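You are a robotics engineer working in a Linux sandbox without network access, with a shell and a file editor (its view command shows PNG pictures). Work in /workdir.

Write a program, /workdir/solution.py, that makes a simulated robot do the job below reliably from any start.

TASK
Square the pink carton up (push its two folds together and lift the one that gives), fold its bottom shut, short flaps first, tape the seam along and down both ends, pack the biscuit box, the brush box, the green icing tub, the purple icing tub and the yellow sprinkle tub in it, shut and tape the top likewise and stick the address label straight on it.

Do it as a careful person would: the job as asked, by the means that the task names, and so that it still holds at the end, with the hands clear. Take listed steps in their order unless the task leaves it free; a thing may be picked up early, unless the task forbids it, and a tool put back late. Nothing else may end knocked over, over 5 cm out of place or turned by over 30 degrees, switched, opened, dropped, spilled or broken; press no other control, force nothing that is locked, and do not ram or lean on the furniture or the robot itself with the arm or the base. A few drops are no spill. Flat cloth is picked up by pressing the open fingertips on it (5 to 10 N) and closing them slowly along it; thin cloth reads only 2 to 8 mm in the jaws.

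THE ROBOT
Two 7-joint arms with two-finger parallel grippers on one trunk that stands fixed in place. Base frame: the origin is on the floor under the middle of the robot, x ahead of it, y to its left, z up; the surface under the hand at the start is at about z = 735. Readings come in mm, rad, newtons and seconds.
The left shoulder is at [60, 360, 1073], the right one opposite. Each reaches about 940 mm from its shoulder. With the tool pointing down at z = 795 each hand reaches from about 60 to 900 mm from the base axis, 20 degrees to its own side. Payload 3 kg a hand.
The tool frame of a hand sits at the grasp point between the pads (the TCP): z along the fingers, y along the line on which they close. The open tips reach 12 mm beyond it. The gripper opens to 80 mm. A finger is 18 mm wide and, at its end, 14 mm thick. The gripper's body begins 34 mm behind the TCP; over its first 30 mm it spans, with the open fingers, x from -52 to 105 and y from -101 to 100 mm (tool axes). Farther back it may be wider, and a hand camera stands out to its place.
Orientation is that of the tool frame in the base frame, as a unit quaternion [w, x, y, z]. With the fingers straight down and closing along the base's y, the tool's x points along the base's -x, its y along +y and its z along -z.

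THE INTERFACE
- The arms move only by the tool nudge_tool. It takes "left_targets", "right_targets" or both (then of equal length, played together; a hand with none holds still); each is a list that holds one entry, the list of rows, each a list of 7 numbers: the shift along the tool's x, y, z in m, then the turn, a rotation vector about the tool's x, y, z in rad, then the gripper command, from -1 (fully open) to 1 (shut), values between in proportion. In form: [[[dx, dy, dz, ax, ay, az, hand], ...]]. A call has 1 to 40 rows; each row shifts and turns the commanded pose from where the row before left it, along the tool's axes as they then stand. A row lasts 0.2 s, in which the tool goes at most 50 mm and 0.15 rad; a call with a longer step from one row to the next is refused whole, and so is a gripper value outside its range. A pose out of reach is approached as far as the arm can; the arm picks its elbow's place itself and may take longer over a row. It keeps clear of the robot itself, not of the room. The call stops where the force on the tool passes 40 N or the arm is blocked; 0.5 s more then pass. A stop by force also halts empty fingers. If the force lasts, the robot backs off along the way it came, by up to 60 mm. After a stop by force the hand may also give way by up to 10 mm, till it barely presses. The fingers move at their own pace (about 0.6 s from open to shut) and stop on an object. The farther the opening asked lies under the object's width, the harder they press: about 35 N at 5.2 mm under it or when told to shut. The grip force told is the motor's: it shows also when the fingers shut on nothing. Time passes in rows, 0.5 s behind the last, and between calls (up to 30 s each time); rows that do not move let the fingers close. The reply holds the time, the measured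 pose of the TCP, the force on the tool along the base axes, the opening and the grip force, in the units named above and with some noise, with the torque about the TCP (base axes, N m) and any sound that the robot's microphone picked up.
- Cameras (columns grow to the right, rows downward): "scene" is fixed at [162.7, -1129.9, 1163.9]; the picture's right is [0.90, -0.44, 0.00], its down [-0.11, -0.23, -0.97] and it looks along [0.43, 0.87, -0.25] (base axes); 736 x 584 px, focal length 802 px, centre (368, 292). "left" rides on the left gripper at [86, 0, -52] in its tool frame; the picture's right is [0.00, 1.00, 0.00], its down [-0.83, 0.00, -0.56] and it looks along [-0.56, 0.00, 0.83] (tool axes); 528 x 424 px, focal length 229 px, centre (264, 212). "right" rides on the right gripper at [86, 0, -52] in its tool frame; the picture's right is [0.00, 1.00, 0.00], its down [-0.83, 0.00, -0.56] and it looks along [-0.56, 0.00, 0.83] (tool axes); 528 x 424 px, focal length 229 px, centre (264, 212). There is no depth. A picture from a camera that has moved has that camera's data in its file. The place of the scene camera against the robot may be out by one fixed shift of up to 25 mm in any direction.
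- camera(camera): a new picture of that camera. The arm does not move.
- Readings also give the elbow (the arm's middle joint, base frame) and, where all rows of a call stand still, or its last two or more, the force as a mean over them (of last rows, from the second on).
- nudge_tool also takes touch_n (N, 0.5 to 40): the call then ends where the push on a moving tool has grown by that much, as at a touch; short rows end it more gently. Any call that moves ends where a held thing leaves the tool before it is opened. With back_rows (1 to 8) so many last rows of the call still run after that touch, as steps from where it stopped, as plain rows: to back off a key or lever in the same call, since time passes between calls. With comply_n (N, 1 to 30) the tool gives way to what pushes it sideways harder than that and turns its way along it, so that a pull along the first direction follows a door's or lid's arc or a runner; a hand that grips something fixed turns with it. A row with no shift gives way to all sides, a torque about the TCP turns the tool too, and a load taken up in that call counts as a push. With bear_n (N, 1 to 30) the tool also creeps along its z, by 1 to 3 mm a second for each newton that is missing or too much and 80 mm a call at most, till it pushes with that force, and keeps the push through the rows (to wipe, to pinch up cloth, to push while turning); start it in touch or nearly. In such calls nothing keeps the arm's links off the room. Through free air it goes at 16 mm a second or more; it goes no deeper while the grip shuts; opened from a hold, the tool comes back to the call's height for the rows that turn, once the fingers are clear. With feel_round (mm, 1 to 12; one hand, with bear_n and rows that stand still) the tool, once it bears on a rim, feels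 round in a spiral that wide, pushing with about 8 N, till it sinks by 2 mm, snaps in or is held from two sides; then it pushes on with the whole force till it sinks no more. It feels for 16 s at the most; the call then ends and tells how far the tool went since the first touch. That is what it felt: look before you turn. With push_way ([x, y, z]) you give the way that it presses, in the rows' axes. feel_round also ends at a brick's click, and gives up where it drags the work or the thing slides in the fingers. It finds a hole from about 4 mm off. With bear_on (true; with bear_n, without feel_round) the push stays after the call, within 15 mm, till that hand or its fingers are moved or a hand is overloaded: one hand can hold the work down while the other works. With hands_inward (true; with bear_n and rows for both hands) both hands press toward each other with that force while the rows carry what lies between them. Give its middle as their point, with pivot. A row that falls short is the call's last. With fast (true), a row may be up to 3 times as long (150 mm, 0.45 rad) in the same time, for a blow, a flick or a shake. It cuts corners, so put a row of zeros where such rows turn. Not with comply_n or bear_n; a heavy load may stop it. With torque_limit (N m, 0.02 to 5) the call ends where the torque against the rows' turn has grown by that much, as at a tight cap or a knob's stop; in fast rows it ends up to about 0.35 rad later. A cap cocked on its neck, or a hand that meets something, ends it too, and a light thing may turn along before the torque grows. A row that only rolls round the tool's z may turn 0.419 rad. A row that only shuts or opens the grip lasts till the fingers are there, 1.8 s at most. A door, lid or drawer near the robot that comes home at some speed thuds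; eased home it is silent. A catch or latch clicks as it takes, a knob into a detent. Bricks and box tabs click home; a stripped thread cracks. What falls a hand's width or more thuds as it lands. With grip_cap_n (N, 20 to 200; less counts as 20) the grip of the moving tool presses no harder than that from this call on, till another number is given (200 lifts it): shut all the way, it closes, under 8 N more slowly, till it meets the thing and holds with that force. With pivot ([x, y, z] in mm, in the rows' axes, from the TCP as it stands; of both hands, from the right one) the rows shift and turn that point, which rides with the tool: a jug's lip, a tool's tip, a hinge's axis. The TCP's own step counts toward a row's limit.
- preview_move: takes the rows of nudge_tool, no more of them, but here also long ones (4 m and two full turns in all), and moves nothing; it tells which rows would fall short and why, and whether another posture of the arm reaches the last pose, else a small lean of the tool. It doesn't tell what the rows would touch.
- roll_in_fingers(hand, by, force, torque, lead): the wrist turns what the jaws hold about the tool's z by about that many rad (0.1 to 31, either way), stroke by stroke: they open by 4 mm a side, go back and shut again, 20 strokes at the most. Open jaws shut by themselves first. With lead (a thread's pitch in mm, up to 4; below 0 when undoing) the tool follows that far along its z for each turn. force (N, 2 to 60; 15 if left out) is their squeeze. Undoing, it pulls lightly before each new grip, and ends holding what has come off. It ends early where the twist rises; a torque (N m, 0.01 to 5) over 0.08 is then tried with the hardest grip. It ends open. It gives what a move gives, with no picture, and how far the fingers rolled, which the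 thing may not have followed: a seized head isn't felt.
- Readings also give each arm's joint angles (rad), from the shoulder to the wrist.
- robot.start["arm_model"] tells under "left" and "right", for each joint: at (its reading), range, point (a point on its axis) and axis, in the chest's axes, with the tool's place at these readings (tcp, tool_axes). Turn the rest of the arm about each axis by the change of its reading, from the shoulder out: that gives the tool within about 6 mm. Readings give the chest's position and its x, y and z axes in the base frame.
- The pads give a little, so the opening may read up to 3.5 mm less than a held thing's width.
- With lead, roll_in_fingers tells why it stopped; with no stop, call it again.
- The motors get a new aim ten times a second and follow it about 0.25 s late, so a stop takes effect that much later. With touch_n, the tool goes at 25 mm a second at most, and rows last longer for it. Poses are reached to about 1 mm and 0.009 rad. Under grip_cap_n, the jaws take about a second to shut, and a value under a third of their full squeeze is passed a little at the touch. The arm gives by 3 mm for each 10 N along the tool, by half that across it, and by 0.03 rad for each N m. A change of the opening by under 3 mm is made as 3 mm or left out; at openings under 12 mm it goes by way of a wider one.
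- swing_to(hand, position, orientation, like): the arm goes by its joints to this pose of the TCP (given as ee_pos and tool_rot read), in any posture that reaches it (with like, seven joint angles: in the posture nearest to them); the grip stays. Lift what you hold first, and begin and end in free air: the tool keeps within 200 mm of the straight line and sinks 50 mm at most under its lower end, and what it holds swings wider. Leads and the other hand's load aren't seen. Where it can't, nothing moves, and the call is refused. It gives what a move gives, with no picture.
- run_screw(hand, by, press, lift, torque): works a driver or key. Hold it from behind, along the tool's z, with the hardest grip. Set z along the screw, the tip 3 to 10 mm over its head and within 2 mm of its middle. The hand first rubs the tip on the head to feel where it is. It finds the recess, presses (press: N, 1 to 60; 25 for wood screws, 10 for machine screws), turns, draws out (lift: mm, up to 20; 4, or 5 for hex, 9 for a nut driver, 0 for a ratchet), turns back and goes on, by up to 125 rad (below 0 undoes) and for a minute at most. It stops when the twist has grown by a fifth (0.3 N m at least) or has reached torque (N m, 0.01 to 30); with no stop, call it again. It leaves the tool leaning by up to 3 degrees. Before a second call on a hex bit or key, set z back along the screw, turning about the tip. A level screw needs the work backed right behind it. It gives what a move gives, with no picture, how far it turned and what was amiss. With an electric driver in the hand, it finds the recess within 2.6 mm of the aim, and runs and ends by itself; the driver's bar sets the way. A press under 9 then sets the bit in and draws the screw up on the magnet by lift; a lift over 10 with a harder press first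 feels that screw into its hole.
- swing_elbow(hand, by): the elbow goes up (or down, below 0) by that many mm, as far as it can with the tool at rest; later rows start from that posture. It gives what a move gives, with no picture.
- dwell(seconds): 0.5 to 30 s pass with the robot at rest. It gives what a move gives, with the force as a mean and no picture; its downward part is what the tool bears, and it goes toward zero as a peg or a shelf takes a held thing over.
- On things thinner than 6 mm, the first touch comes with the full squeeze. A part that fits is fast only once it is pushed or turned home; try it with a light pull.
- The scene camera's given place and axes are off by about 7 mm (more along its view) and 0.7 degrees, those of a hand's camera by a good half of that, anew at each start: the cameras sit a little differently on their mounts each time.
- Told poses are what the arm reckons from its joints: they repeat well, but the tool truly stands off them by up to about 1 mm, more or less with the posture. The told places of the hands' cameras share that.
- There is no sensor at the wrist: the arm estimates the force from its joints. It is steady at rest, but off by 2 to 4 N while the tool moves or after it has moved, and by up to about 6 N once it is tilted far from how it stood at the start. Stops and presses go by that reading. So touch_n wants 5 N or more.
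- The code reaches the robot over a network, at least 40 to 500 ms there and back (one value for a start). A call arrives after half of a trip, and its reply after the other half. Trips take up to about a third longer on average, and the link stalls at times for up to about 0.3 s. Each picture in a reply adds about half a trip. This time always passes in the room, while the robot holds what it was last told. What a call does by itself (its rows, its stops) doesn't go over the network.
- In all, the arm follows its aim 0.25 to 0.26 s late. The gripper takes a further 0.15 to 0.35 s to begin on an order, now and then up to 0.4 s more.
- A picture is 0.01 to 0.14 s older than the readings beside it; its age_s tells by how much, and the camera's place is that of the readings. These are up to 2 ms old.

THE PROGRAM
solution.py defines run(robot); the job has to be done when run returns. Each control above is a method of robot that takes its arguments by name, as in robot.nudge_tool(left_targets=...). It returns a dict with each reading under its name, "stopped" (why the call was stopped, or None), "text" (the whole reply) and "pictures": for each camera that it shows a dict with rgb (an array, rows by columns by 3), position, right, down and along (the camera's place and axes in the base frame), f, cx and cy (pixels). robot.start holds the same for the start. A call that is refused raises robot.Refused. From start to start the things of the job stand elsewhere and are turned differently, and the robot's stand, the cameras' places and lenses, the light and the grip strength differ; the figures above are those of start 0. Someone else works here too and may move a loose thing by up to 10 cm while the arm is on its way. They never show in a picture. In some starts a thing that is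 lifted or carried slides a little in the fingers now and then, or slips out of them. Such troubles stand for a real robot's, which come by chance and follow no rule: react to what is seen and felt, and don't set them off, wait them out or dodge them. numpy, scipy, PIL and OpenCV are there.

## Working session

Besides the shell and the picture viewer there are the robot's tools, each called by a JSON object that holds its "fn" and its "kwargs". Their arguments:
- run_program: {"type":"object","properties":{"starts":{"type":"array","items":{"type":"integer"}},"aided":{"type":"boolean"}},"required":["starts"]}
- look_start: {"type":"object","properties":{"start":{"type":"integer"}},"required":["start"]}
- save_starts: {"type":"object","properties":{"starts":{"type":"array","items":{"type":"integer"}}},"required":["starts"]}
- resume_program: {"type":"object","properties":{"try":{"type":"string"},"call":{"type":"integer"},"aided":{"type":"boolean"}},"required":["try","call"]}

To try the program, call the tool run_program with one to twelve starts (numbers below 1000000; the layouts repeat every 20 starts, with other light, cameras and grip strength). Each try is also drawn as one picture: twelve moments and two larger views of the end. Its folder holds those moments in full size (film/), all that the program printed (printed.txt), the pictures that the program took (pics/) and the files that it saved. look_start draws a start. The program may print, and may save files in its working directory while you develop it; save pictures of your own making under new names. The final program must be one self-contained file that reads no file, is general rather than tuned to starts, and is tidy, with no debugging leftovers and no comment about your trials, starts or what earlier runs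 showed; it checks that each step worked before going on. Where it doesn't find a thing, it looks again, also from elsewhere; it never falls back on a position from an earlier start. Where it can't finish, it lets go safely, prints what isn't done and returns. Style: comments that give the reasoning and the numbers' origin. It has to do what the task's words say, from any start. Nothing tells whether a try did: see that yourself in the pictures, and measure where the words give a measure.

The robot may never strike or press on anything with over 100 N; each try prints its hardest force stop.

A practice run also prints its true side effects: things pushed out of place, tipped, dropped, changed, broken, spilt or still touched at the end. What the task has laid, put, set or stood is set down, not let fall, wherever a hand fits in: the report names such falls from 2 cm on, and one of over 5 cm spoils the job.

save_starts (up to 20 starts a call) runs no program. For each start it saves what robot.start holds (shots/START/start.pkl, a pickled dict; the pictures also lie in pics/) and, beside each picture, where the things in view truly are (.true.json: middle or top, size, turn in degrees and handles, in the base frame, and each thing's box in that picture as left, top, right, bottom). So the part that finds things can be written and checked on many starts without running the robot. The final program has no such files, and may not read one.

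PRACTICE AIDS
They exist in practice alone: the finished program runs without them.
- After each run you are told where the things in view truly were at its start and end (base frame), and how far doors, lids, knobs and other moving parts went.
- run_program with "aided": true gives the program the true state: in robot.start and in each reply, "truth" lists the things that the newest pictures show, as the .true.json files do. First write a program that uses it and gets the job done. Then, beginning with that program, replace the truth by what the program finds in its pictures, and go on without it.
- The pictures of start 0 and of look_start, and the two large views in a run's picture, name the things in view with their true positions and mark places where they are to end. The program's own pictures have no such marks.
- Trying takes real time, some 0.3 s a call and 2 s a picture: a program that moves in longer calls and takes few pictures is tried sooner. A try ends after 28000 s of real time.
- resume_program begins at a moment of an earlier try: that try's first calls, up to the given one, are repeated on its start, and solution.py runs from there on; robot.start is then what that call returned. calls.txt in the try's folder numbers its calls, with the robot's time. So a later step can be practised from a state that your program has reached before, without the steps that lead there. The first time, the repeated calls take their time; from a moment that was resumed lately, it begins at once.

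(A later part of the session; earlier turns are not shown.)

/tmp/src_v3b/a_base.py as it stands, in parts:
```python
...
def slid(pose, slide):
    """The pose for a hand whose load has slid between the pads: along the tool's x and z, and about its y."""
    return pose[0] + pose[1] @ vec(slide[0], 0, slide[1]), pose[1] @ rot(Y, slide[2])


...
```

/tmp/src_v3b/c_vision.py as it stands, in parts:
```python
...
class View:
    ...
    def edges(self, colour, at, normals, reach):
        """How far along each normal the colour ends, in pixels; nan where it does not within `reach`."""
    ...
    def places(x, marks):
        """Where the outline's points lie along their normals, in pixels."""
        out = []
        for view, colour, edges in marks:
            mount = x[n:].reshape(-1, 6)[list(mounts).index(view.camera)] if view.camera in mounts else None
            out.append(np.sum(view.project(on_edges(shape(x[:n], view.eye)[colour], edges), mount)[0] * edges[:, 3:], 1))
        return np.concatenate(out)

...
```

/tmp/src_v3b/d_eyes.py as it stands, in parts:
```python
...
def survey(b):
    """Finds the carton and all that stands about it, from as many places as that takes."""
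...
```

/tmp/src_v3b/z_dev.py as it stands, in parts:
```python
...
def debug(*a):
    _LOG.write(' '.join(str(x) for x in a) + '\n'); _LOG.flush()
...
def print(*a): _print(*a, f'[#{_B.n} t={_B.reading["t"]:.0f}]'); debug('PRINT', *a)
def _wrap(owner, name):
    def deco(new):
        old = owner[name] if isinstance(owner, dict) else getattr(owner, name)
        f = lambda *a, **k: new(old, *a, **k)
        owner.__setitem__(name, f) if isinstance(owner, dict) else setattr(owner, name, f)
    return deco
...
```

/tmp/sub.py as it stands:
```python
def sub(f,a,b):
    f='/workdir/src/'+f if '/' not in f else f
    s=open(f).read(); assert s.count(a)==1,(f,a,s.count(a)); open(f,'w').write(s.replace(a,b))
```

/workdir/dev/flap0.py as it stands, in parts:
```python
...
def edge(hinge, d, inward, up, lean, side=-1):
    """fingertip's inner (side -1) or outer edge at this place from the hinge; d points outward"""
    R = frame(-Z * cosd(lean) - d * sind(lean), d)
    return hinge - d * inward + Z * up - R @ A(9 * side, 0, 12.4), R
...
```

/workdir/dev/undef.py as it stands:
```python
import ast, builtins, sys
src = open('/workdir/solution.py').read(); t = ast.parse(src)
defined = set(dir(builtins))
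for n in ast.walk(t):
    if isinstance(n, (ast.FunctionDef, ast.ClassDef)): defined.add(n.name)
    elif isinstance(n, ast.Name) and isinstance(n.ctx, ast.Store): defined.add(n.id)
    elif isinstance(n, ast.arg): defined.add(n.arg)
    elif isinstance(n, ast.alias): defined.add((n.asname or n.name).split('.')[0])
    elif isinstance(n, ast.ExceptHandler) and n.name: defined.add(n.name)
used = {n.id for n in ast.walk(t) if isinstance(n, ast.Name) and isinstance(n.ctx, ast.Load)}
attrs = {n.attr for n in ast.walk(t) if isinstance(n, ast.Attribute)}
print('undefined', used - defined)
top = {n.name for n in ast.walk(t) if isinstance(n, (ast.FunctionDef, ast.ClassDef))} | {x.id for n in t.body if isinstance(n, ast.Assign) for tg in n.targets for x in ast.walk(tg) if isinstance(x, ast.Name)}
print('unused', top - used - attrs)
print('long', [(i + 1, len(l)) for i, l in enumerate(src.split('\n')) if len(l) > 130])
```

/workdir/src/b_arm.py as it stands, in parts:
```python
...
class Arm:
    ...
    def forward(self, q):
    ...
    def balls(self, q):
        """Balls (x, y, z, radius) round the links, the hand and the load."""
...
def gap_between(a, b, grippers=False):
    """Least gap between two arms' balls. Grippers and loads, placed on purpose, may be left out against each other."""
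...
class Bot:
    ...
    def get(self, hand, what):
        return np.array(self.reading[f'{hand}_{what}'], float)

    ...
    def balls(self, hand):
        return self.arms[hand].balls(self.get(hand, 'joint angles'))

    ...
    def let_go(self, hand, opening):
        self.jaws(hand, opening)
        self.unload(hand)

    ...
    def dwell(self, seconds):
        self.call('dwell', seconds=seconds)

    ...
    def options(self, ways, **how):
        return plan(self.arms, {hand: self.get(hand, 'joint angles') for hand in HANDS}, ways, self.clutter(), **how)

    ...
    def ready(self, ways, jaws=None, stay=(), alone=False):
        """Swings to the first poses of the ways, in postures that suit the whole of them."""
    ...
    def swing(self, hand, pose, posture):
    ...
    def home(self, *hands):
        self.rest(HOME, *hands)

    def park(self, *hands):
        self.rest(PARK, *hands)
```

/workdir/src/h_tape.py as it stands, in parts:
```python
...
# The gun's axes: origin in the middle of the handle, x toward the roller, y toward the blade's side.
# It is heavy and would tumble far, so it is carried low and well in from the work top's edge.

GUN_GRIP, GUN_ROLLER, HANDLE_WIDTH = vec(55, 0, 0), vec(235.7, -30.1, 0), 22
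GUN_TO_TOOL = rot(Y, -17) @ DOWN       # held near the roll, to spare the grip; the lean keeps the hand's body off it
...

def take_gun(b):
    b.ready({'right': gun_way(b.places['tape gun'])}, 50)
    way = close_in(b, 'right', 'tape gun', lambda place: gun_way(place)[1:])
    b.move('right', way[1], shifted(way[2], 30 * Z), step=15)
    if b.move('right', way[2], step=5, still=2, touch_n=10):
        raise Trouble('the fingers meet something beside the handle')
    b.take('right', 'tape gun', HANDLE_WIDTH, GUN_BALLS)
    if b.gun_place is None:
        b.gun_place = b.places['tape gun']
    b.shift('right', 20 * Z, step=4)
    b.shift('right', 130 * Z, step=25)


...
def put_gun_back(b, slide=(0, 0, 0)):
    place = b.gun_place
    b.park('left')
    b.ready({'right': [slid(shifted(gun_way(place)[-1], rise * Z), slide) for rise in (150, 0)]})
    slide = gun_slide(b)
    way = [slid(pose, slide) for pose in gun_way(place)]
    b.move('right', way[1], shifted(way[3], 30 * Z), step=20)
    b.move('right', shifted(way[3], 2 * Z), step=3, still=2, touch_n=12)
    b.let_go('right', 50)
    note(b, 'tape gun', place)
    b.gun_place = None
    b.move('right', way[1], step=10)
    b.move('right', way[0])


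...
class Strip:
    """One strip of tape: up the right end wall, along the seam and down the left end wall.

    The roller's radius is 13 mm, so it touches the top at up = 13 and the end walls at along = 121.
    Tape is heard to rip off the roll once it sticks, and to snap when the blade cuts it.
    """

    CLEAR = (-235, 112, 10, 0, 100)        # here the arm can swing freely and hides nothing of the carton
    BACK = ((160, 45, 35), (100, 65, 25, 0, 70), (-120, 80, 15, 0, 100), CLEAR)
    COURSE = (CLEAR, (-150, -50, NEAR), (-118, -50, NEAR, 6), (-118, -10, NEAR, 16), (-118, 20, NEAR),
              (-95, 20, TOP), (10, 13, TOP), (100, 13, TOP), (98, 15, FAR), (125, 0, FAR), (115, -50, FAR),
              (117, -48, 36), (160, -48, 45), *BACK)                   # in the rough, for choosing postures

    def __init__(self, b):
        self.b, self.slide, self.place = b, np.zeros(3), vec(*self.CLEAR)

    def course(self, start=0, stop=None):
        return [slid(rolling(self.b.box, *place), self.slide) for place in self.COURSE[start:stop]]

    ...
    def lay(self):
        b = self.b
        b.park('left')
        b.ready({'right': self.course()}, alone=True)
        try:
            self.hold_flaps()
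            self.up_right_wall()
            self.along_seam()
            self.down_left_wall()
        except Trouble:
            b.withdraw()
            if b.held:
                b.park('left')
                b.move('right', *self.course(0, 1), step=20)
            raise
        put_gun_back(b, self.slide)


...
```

```bash
cd /workdir; grep -H "squaring the carton up" runs/0[89]*/printed.txt | cut -c1-130 | head; ls -d runs/*_start{8,28,108,128,148,208,228,248,268,308,428,448} 2>/dev/null | tr '\n' ' '; sed -n 85,127p src/e_stand.py; for r in 098_start8 090_start8 088_start308; do grep -m14 "^#" runs/$r/log.txt 2>/dev/null | tail -7 | cut -c1-140; echo; done; grep -A22 "^#34\|#34 find yellow" runs/098_start448/log.txt | grep "^#\|carton" | head -14 | cut -c1-140
```

```text
runs/085_start308/printed.txt:While squaring the carton up: stopped in row 25 (left hand): the force on the tool passed its limit 
runs/085_start311/printed.txt:While squaring the carton up: the carton does not stay square.
runs/085_start311/printed.txt:While squaring the carton up: the carton does not stay square.
runs/085_start311/printed.txt:While squaring the carton up: the carton does not stay square.
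runs/085_start311/printed.txt:While squaring the carton up: the carton does not stay square.
runs/085_start311/printed.txt:While squaring the carton up: the carton does not stay square.
runs/085_start311/printed.txt:While squaring the carton up: no posture reaches the place.
runs/085_start311/printed.txt:Not done: squaring the carton up, standing it bottom up, folding the bottom shut, taping the bottom,
runs/086_start311/printed.txt:While squaring the carton up: the carton does not stay square. [#69 t=107]
runs/086_start311/printed.txt:While squaring the carton up: the carton does not stay square. [#120 t=185]
runs/057_start8 runs/065_start8 runs/066_start8 runs/067_start8 runs/075_start108 runs/076_start108 runs/077_start128 runs/085_start308 runs/087_start308 runs/096_start428 runs/097_start8 runs/098_start448 runs/098_start8 

def gives(b, tube):
    """Whether the carton has begun to open. Else the fingertip has slid over the fold, or has lifted it still flat."""
    squeeze = (b.get('right', 'contact_force') - b.get('left', 'contact_force')) @ tube.u / 2
    if squeeze < 6:                                        # opening it takes 4 to 15 N; lifted flat, it is pinched harder
        return not (find_carton(b, look(b)) and b.tube.theta < 20)
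    return squeeze < 21


def open_tube(b):
    for _ in range(3):                                     # the fingertips may slip on the card
        if not make_room(b, b.tube):
            break
    b.jaws('left', 50, still=0)
    b.jaws('right', 80, still=0)
    b.ready(joined(square_ways(b.tube)))
    for stage in (1, 2):
        before, tube = b.tube, see_carton(b)
        if np.linalg.norm(tube.fold - before.fold) > 20:
            raise Trouble('the carton has been moved')
        stages = square_ways(tube)
        if b.go(part(stages['down'], 1, stage + 1), **({'step': 5, 'touch_n': 10} if stage == 2 else {})):
            raise Trouble('a hand meets something beside the carton')
    if tube.theta < 15:
        begin, stages['raise'] = part(stages['raise'], 0, BEGUN), part(stages['raise'], BEGUN)
        b.go(begin, step=6, still=3)
        if not gives(b, tube):
            b.go({hand: way[::-1] + stages['down'][hand][:0:-1] for hand, way in begin.items()}, step=8)
            b.tube = tube
            raise Trouble('the fold does not give')
    b.tube = Tube(*(tube.fold + 80 * cosd(tube.theta) * tube.u)[:2], tube.yaw, 89)
    for name, step in (('raise', 6), ('leave', 30), ('bend', 8), ('ease', 10), ('away', 30)):
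        b.go(stages[name], step=step, still=3)
        if name == 'bend':
            b.dwell(4)                                     # a crease takes its set only with time


def square_up(b):
    if b.tube.theta < 83 or b.tube.theta > 95:
        open_tube(b)
    if not 83 <= see_carton(b).theta <= 95:
        raise Trouble('the carton does not stay square')
#15 27s jaws<open_tube R[ 605 -208 1010] F[0 0 4] w80.0
#16 31s travel<ready L[428 159 920] F[1 0 0] w49.9
#17 34s travel<ready R[ 579 -156  930] F[1 0 3] w80.0
#21 38s open_tube<square_up L[429 160 800] F[0 1 0] w49.9 R[ 579 -155  810] F[-1  0  2] w80.0
#25 43s open_tube<square_up L[431 160 750] F[ 1  0 -2] w49.9 R[ 580 -154  760] F[0 1 0] w80.0
#26 49s open_tube<square_up L[435 152 748] F[-5  9  1] w49.9 R[ 566 -124  837] F[  3 -11   6] w80.0
#27 51s open_tube<square_up L[448 123 748] F[-2  2  0] w49.9 R[ 568 -130  868] F[ 3 -2  1] w80.0



#35 52s jaws<open_tube L[ 480  300 1140] F[-1  0  0] w50.1
#36 53s jaws<open_tube R[ 480 -300 1140] F[1 2 0] w80.0
#37 56s travel<ready L[444 118 919] F[ 0 -2  2] w50.1
#38 57s travel<ready R[ 598 -194  947] F[ 1 -3 -1] w80.0
   #41 carton [453. 100. -64.  10.] 0.92/454
#42 59s open_tube<square_up L[444 118 800] F[ 0 -2  1] w50.1 R[ 598 -194  828] F[2 2 0] w80.0
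   #45 carton [453. 100. -64.  10.] 0.81/336
#46 62s open_tube<square_up L[444 118 750] F[ 0 -1  1] w50.1 R[ 598 -193  777] F[ 2 -1  1] w80.0
#47 67s open_tube<square_up L[453 100 749] F[-4  6  1] w50.1 R[ 585 -165  849] F[ 2 -6  3] w80.0
#48 73s open_tube<square_up L[465  77 751] F[-4  5  4] w50.1 R[ 560 -116  902] F[ 2 -6  4] w80.0
#49 76s open_tube<square_up L[440 127 950] F[ 1 -2  0] w50.1 R[ 560 -116  902] F[ 1 -2  8] w80.0
#50 81s open_tube<square_up L[440 127 950] F[ 1 -2  0] w50.1 R[516 -30 862] F[ 2 -3  0] w80.0
#51 86s dwell<open_tube
#52 89s open_tube<square_up L[440 127 950] F[ 0 -1  0] w50.1 R[ 562 -122  903] F[-1 -3  0] w80.0
```

```bash
cd /workdir; OMP_NUM_THREADS=1 timeout 500 python3 /tmp/sw4.py "[(c,r) for c,r in (((-185,100,10,0,100),(-160,115,70,0)),((-200,85,15,0,100),(-160,110,70,0)),((-200,85,15,0,100),(-175,100,60,0)))]" | cut -c1-190; cat dev/e38.py | head -30
```

```text
(-185, 100, 10, 0, 100) (-160, 115, 70, 0)
    0 0 s 0.32 q[-0.1 -0.3  0.2  2.3 -2.2  0.2 -1. ] sink  0 tab 236 cart  49 room 163 xmax 792 H 391 edge 197 y[-205. -177. -169. -194. -261.] q0[ 0.7 -0.1 -0.4  2.4 -0.2  0.6  0.4]
    0 1 s 0.28 q[-0.  -0.2  0.2  2.4 -2.4  0.4 -0.7] sink  0 tab 164 cart  35 room 168 xmax 783 H 318 edge 187 y[-205. -157. -153. -188. -261.] q0[ 0.9  0.1 -0.6  2.4 -0.1  0.4  0.4]
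    11 0 s 0.35 q[ 0.6 -0.1 -0.4  2.1 -2.2  0.3 -1.1] sink  0 tab 237 cart  47 room 181 xmax 849 H 391 edge 186 y[-205. -178. -174. -200. -261.] q0[ 0.7  0.1 -0.5  2.2 -0.1  0.6  0.3]
    11 1 s 0.22 q[ 0.4 -0.  -0.2  2.2 -2.4  0.4 -0.8] sink  0 tab 164 cart  32 room 165 xmax 843 H 318 edge 178 y[-205. -163. -160. -193. -261.] q0[ 0.8  0.2 -0.5  2.2  0.1  0.4  0.2]
(-200, 85, 15, 0, 100) (-160, 110, 70, 0)
    0 0 s 0.33 q[-0.2 -0.3  0.3  2.3 -2.2  0.2 -1. ] sink  0 tab 231 cart  40 room 151 xmax 790 H 377 edge 197 y[-205. -175. -169. -198. -266.] q0[ 0.7 -0.1 -0.4  2.4 -0.2  0.6  0.4]
    0 1 s 0.28 q[-0.  -0.2  0.3  2.4 -2.4  0.4 -0.8] sink  0 tab 156 cart  13 room 168 xmax 782 H 304 edge 181 y[-205. -156. -156. -196. -266.] q0[ 0.9  0.1 -0.6  2.4 -0.1  0.4  0.4]
    11 0 s 0.35 q[ 0.6 -0.1 -0.4  2.2 -2.2  0.3 -1.2] sink  0 tab 232 cart  29 room 180 xmax 847 H 377 edge 185 y[-205. -177. -175. -205. -266.] q0[ 0.7  0.1 -0.5  2.2 -0.1  0.6  0.3]
    11 1 s 0.21 q[ 0.  -0.   0.2  2.2 -2.4  0.4 -0.9] sink  0 tab 153 cart  10 room 164 xmax 842 H 304 edge 173 y[-205. -162. -162. -199. -266.] q0[ 0.8  0.2 -0.5  2.2  0.1  0.4  0.2]
(-200, 85, 15, 0, 100) (-175, 100, 60, 0)
    0 0 s 0.33 q[-0.2 -0.3  0.3  2.3 -2.2  0.2 -1. ] sink  0 tab 221 cart  35 room 151 xmax 781 H 377 edge 196 y[-220. -184. -174. -201. -266.] q0[ 0.6 -0.1 -0.4  2.4 -0.2  0.5  0.4]
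    0 1 s 0.28 q[-0.  -0.2  0.3  2.4 -2.4  0.4 -0.8] sink  0 tab 149 cart   8 room 168 xmax 772 H 304 edge 175 y[-220. -163. -160. -198. -266.] q0[ 0.9  0.1 -0.6  2.5 -0.1  0.3  0.4]
    11 0 s 0.35 q[ 0.6 -0.1 -0.4  2.2 -2.2  0.3 -1.2] sink  0 tab 222 cart  24 room 182 xmax 838 H 377 edge 183 y[-220. -184. -179. -207. -266.] q0[ 0.7  0.1 -0.5  2.2 -0.1  0.6  0.3]
    11 1 s 0.21 q[ 0.  -0.   0.2  2.2 -2.4  0.4 -0.9] sink  0 tab 149 cart   5 room 167 xmax 832 H 304 edge 167 y[-220. -168. -165. -201. -266.] q0[ 0.8  0.2 -0.5  2.3  0.1  0.4  0.2]

def trial(b, name, lean, side):
    length, width, height, _ = GOODS[name]
    hand = 'left' if b.places[name][1] > -20 else 'right'
    def way_for(place):
        out = unit((vec(*place[:2], 0) - b.arms[hand].points[0]) * vec(1, 1, 0))
        pose = tip_pose(vec(*place[:2], TABLE + height) - out * width / 5, leaning(-out * side, lean * side), side)
        return [shifted(pose, 110 * Z - 80 * out), pose]
    b.park(other(hand)); b.ready({hand: way_for(b.places[name])}, 16)
    start = close_in(b, hand, name, way_for)[1]
    before = b.places[name]
    b.move(hand, shifted(start, 20 * Z))
    b.move(hand, shifted(start, -6 * Z), step=4, touch_n=7)
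    down = (b.aim[hand][0][2] - start[0][2] - 3.5) * Z
    b.move(hand, shifted(start, down), shifted(start, down - 12 * X), step=4, still=2)
    f = b.get(hand, 'contact_force')
    b.move(hand, shifted(start, 110 * Z - 80 * X))
    find(b, name, look(b, hand))
    print(name, lean, side, 'moved', b.places[name] - before, 'force', f, 'down', down[2])

STEPS = (STEPS[0], *((n, partial(trial, name=n, lean=l, side=s)) for n, l, s in (('biscuit box', 15, -1), ('biscuit box', 25, -1), ('biscuit box', 35, -1), ('biscuit box', 25, 1), ('brush box', 25, -1))))
TRIES = 1
```

```bash
cd /workdir; python3 - <<'E'
exec(open('/tmp/sub.py').read())
sub('h_tape.py','''    CLEAR = (-235, 112, 10, 0, 100)        # here''','''    CLEAR = (-190, 105, 10, 0, 100)        # here''')
sub('h_tape.py','''# It is heavy and would tumble far, so it is carried low and well in from the work top's edge.
''','''# Dropped, it tumbles some 150 mm, so it is carried low and turned up or down well in from the work top's edges.
''')
sub('h_tape.py','''def take_gun(b):''','''def turning_place(box):
    """The hand's pose with the gun still level, over the middle of the work top."""
    return box.top - 175 * box.s + 70 * box.f + 125 * Z, GUN_TO_TOOL


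def take_gun(b):''')
sub('h_tape.py','''    b.park('left')
    b.ready({'right': [slid(shifted''','''    b.park('left')
    if b.aim['right'][1][2, 2] > -0.7:                     # the gun hangs down
        b.ready({'right': [slid(turning_place(b.box), slide)]})
    b.ready({'right': [slid(shifted''')
sub('h_tape.py','''        b.ready({'right': self.course()}, alone=True)
''','''        b.ready({'right': [turning_place(b.box)]})
        b.ready({'right': self.course()}, alone=True)
''')
E
cat > dev/e39.py <<'E'

@_wrap(Bot, 'call')
def _(old, b, control, **kw):
    r = old(b, control, **kw)
    if control != 'camera' and b.n < 45: debug('      elbow', b.get('left', 'elbow'), b.get('left', 'joint angles'), 'apart', round(gap_between(b.balls('left'), b.balls('right'), True)))
    return r
def drop(b):
    take_gun(b); b.park('left'); b.ready({'right': [turning_place(b.box)]})
    q0 = b.get('right', 'joint angles'); q1 = b.options({'right': Strip(b).course()}, alone=True)[0][1]['right']
    k = [0.2, 0.4, 0.6, 0.8][int(b.robot.start['left_ee_pos'][0] * 10) % 4]
    q = q0 + (q1 - q0) * k; p, R, _, _ = b.arms['right'].forward(q[None])
    ok = b.swing('right', (p[0], R[0]), q)
    b.let_go('right', 40); b.dwell(2); before = b.box.rim
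    b.home(); survey(b)
    print('k', k, ok, 'tcp', p[0], 'edge', round(b.edge), 'carton moved', b.box.rim - before, 'gun', 'tape gun' in b.blocks and b.places['tape gun'])
STEPS = (*STEPS[:4], ('drop', drop))
TRIES = 2
E
dev/b.sh e39; python3 dev/undef.py | head -2; OMP_NUM_THREADS=1 timeout 300 python3 /tmp/sw.py 11 5 | cut -c1-200 | head -40; dev/b.sh e39
```

```text
undefined set()
unused {'_', '__init__'}
layout 11 up False edge 484 gun [ 547. -414.    6.] box [570.  -45.  911.5]
   [ 0.1  0.2 -0.1  2.4  0.3  0.3 -0.4] -> [ 0.2  0.1  0.   2.2 -0.1  0.6  0.3] table 166 carton 68 things 239 xmax 674
       (192,-390,179) (206,-357,198) (216,-325,217) (224,-293,238) (229,-264,259) (231,-236,281) (231,-210,305)
   [ 0.2  0.1  0.   2.2 -0.1  0.6  0.3] -> [ 0.1 -0.1  0.   2.1 -2.1  0.2 -1.1] table 291 carton 77 things 290 xmax 727
       (231,-210,305) (241,-194,342) (235,-179,365) (220,-175,375) (204,-187,378) (192,-216,382) (186,-256,396)
   [ 0.  -0.1  0.1  2.1 -2.1  0.2 -1.1] -> [ 0.1  0.1  0.2  2.2 -0.1  0.6  0.3] table 291 carton 114 things 290 xmax 727
       (186,-256,395) (192,-216,382) (205,-187,379) (221,-175,376) (236,-179,366) (241,-194,342) (231,-210,305)
   [ 0.1  0.1  0.2  2.2 -0.1  0.6  0.3] -> [-0.1  0.2  0.1  2.4  0.2  0.3 -0.3] table 166 carton 99 things 240 xmax 674
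       (231,-210,305) (231,-237,281) (229,-266,259) (224,-295,238) (216,-326,218) (206,-358,198) (192,-390,179)
layout 11 up True edge 484 gun [ 547. -414.    6.] box [570. -55. 839.]
   [ 0.1  0.2 -0.1  2.4  0.3  0.3 -0.4] -> [ 0.1  0.2  0.2  2.2 -0.2  0.5  0.4] table 166 carton 76 things 419 xmax 673
       (192,-390,179) (203,-361,187) (212,-331,194) (219,-302,203) (225,-274,212) (229,-246,221) (231,-220,232)
   [ 0.1  0.2  0.2  2.2 -0.2  0.5  0.4] -> [ 0.4 -0.  -0.2  2.2 -2.4  0.3 -0.8] table 219 carton 77 things 419 xmax 714
       (231,-220,232) (232,-193,260) (219,-174,276) (201,-173,282) (187,-191,286) (181,-225,298) (186,-266,323)
   [ 0.3 -0.  -0.2  2.2 -2.4  0.3 -0.8] -> [ 0.2  0.2  0.1  2.2 -0.2  0.4  0.4] table 219 carton 114 things 419 xmax 714
       (186,-266,323) (181,-225,298) (186,-191,287) (201,-173,282) (219,-174,276) (232,-192,261) (231,-220,232)
   [ 0.2  0.2  0.1  2.2 -0.2  0.4  0.4] -> [ 0.   0.2 -0.1  2.4  0.2  0.3 -0.4] table 166 carton 112 things 419 xmax 673
       (231,-220,232) (229,-247,222) (225,-275,212) (220,-303,204) (212,-332,195) (203,-361,187) (192,-390,179)
layout 5 up False edge 428 gun [ 502. -341.    4.] box [510.  -45.  911.5]
   [ 0.   0.   0.   2.6  0.   0.2 -0. ] -> [ 0.  -0.1  0.2  2.4 -0.1  0.6  0.3] table 166 carton 59 things 221 xmax 614
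       (203,-322,179) (212,-302,198) (219,-283,218) (224,-264,239) (227,-245,260) (228,-227,282) (227,-210,305)
   [ 0.  -0.1  0.2  2.4 -0.1  0.6  0.3] -> [-0.1 -0.3  0.3  2.3 -2.2  0.2 -1. ] table 291 carton 77 things 291 xmax 668
       (227,-210,305) (238,-193,344) (233,-176,370) (219,-171,380) (202,-183,382) (189,-213,384) (182,-256,396)
   [-0.2 -0.3  0.4  2.3 -2.2  0.2 -1. ] -> [ 0.1 -0.1  0.1  2.4 -0.1  0.6  0.4] table 291 carton 114 things 291 xmax 669
       (181,-256,395) (190,-212,387) (204,-181,388) (221,-170,388) (236,-177,376) (240,-193,348) (227,-210,305)
   [ 0.1 -0.1  0.1  2.4 -0.1  0.6  0.4] -> [ 0.1  0.  -0.   2.6  0.   0.2 -0.1] table 166 carton 83 things 220 xmax 614
       (227,-210,305) (227,-227,282) (226,-244,259) (223,-262,238) (218,-282,218) (212,-302,198) (203,-322,179)
layout 5 up True edge 428 gun [ 502. -341.    4.] box [510. -55. 839.]
   [ 0.   0.   0.   2.6  0.   0.2 -0. ] -> [ 0.1  0.   0.1  2.4 -0.2  0.4  0.4] table 166 carton 74 things 394 xmax 613
       (203,-322,179) (209,-304,187) (214,-287,195) (219,-269,204) (222,-253,213) (225,-236,222) (227,-220,232)
   [ 0.1  0.   0.1  2.4 -0.2  0.4  0.4] -> [-0.2 -0.2  0.4  2.4 -2.5  0.3 -0.7] table 219 carton 77 things 394 xmax 653
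       (227,-220,232) (227,-189,263) (214,-168,280) (195,-166,287) (181,-185,289) (176,-222,299) (182,-266,323)
   [-0.3 -0.2  0.4  2.3 -2.5  0.3 -0.7] -> [ 0.1  0.   0.1  2.4 -0.2  0.4  0.4] table 219 carton 114 things 394 xmax 653
       (182,-266,323) (176,-221,300) (182,-184,292) (197,-166,290) (215,-168,283) (228,-189,265) (227,-220,232)
   [ 0.1  0.   0.1  2.4 -0.2  0.4  0.4] -> [ 0.   0.   0.   2.6  0.   0.2 -0. ] table 166 carton 107 things 394 xmax 613
       (227,-220,232) (225,-236,222) (222,-253,213) (218,-269,204) (214,-287,195) (209,-304,187) (203,-322,179)
```

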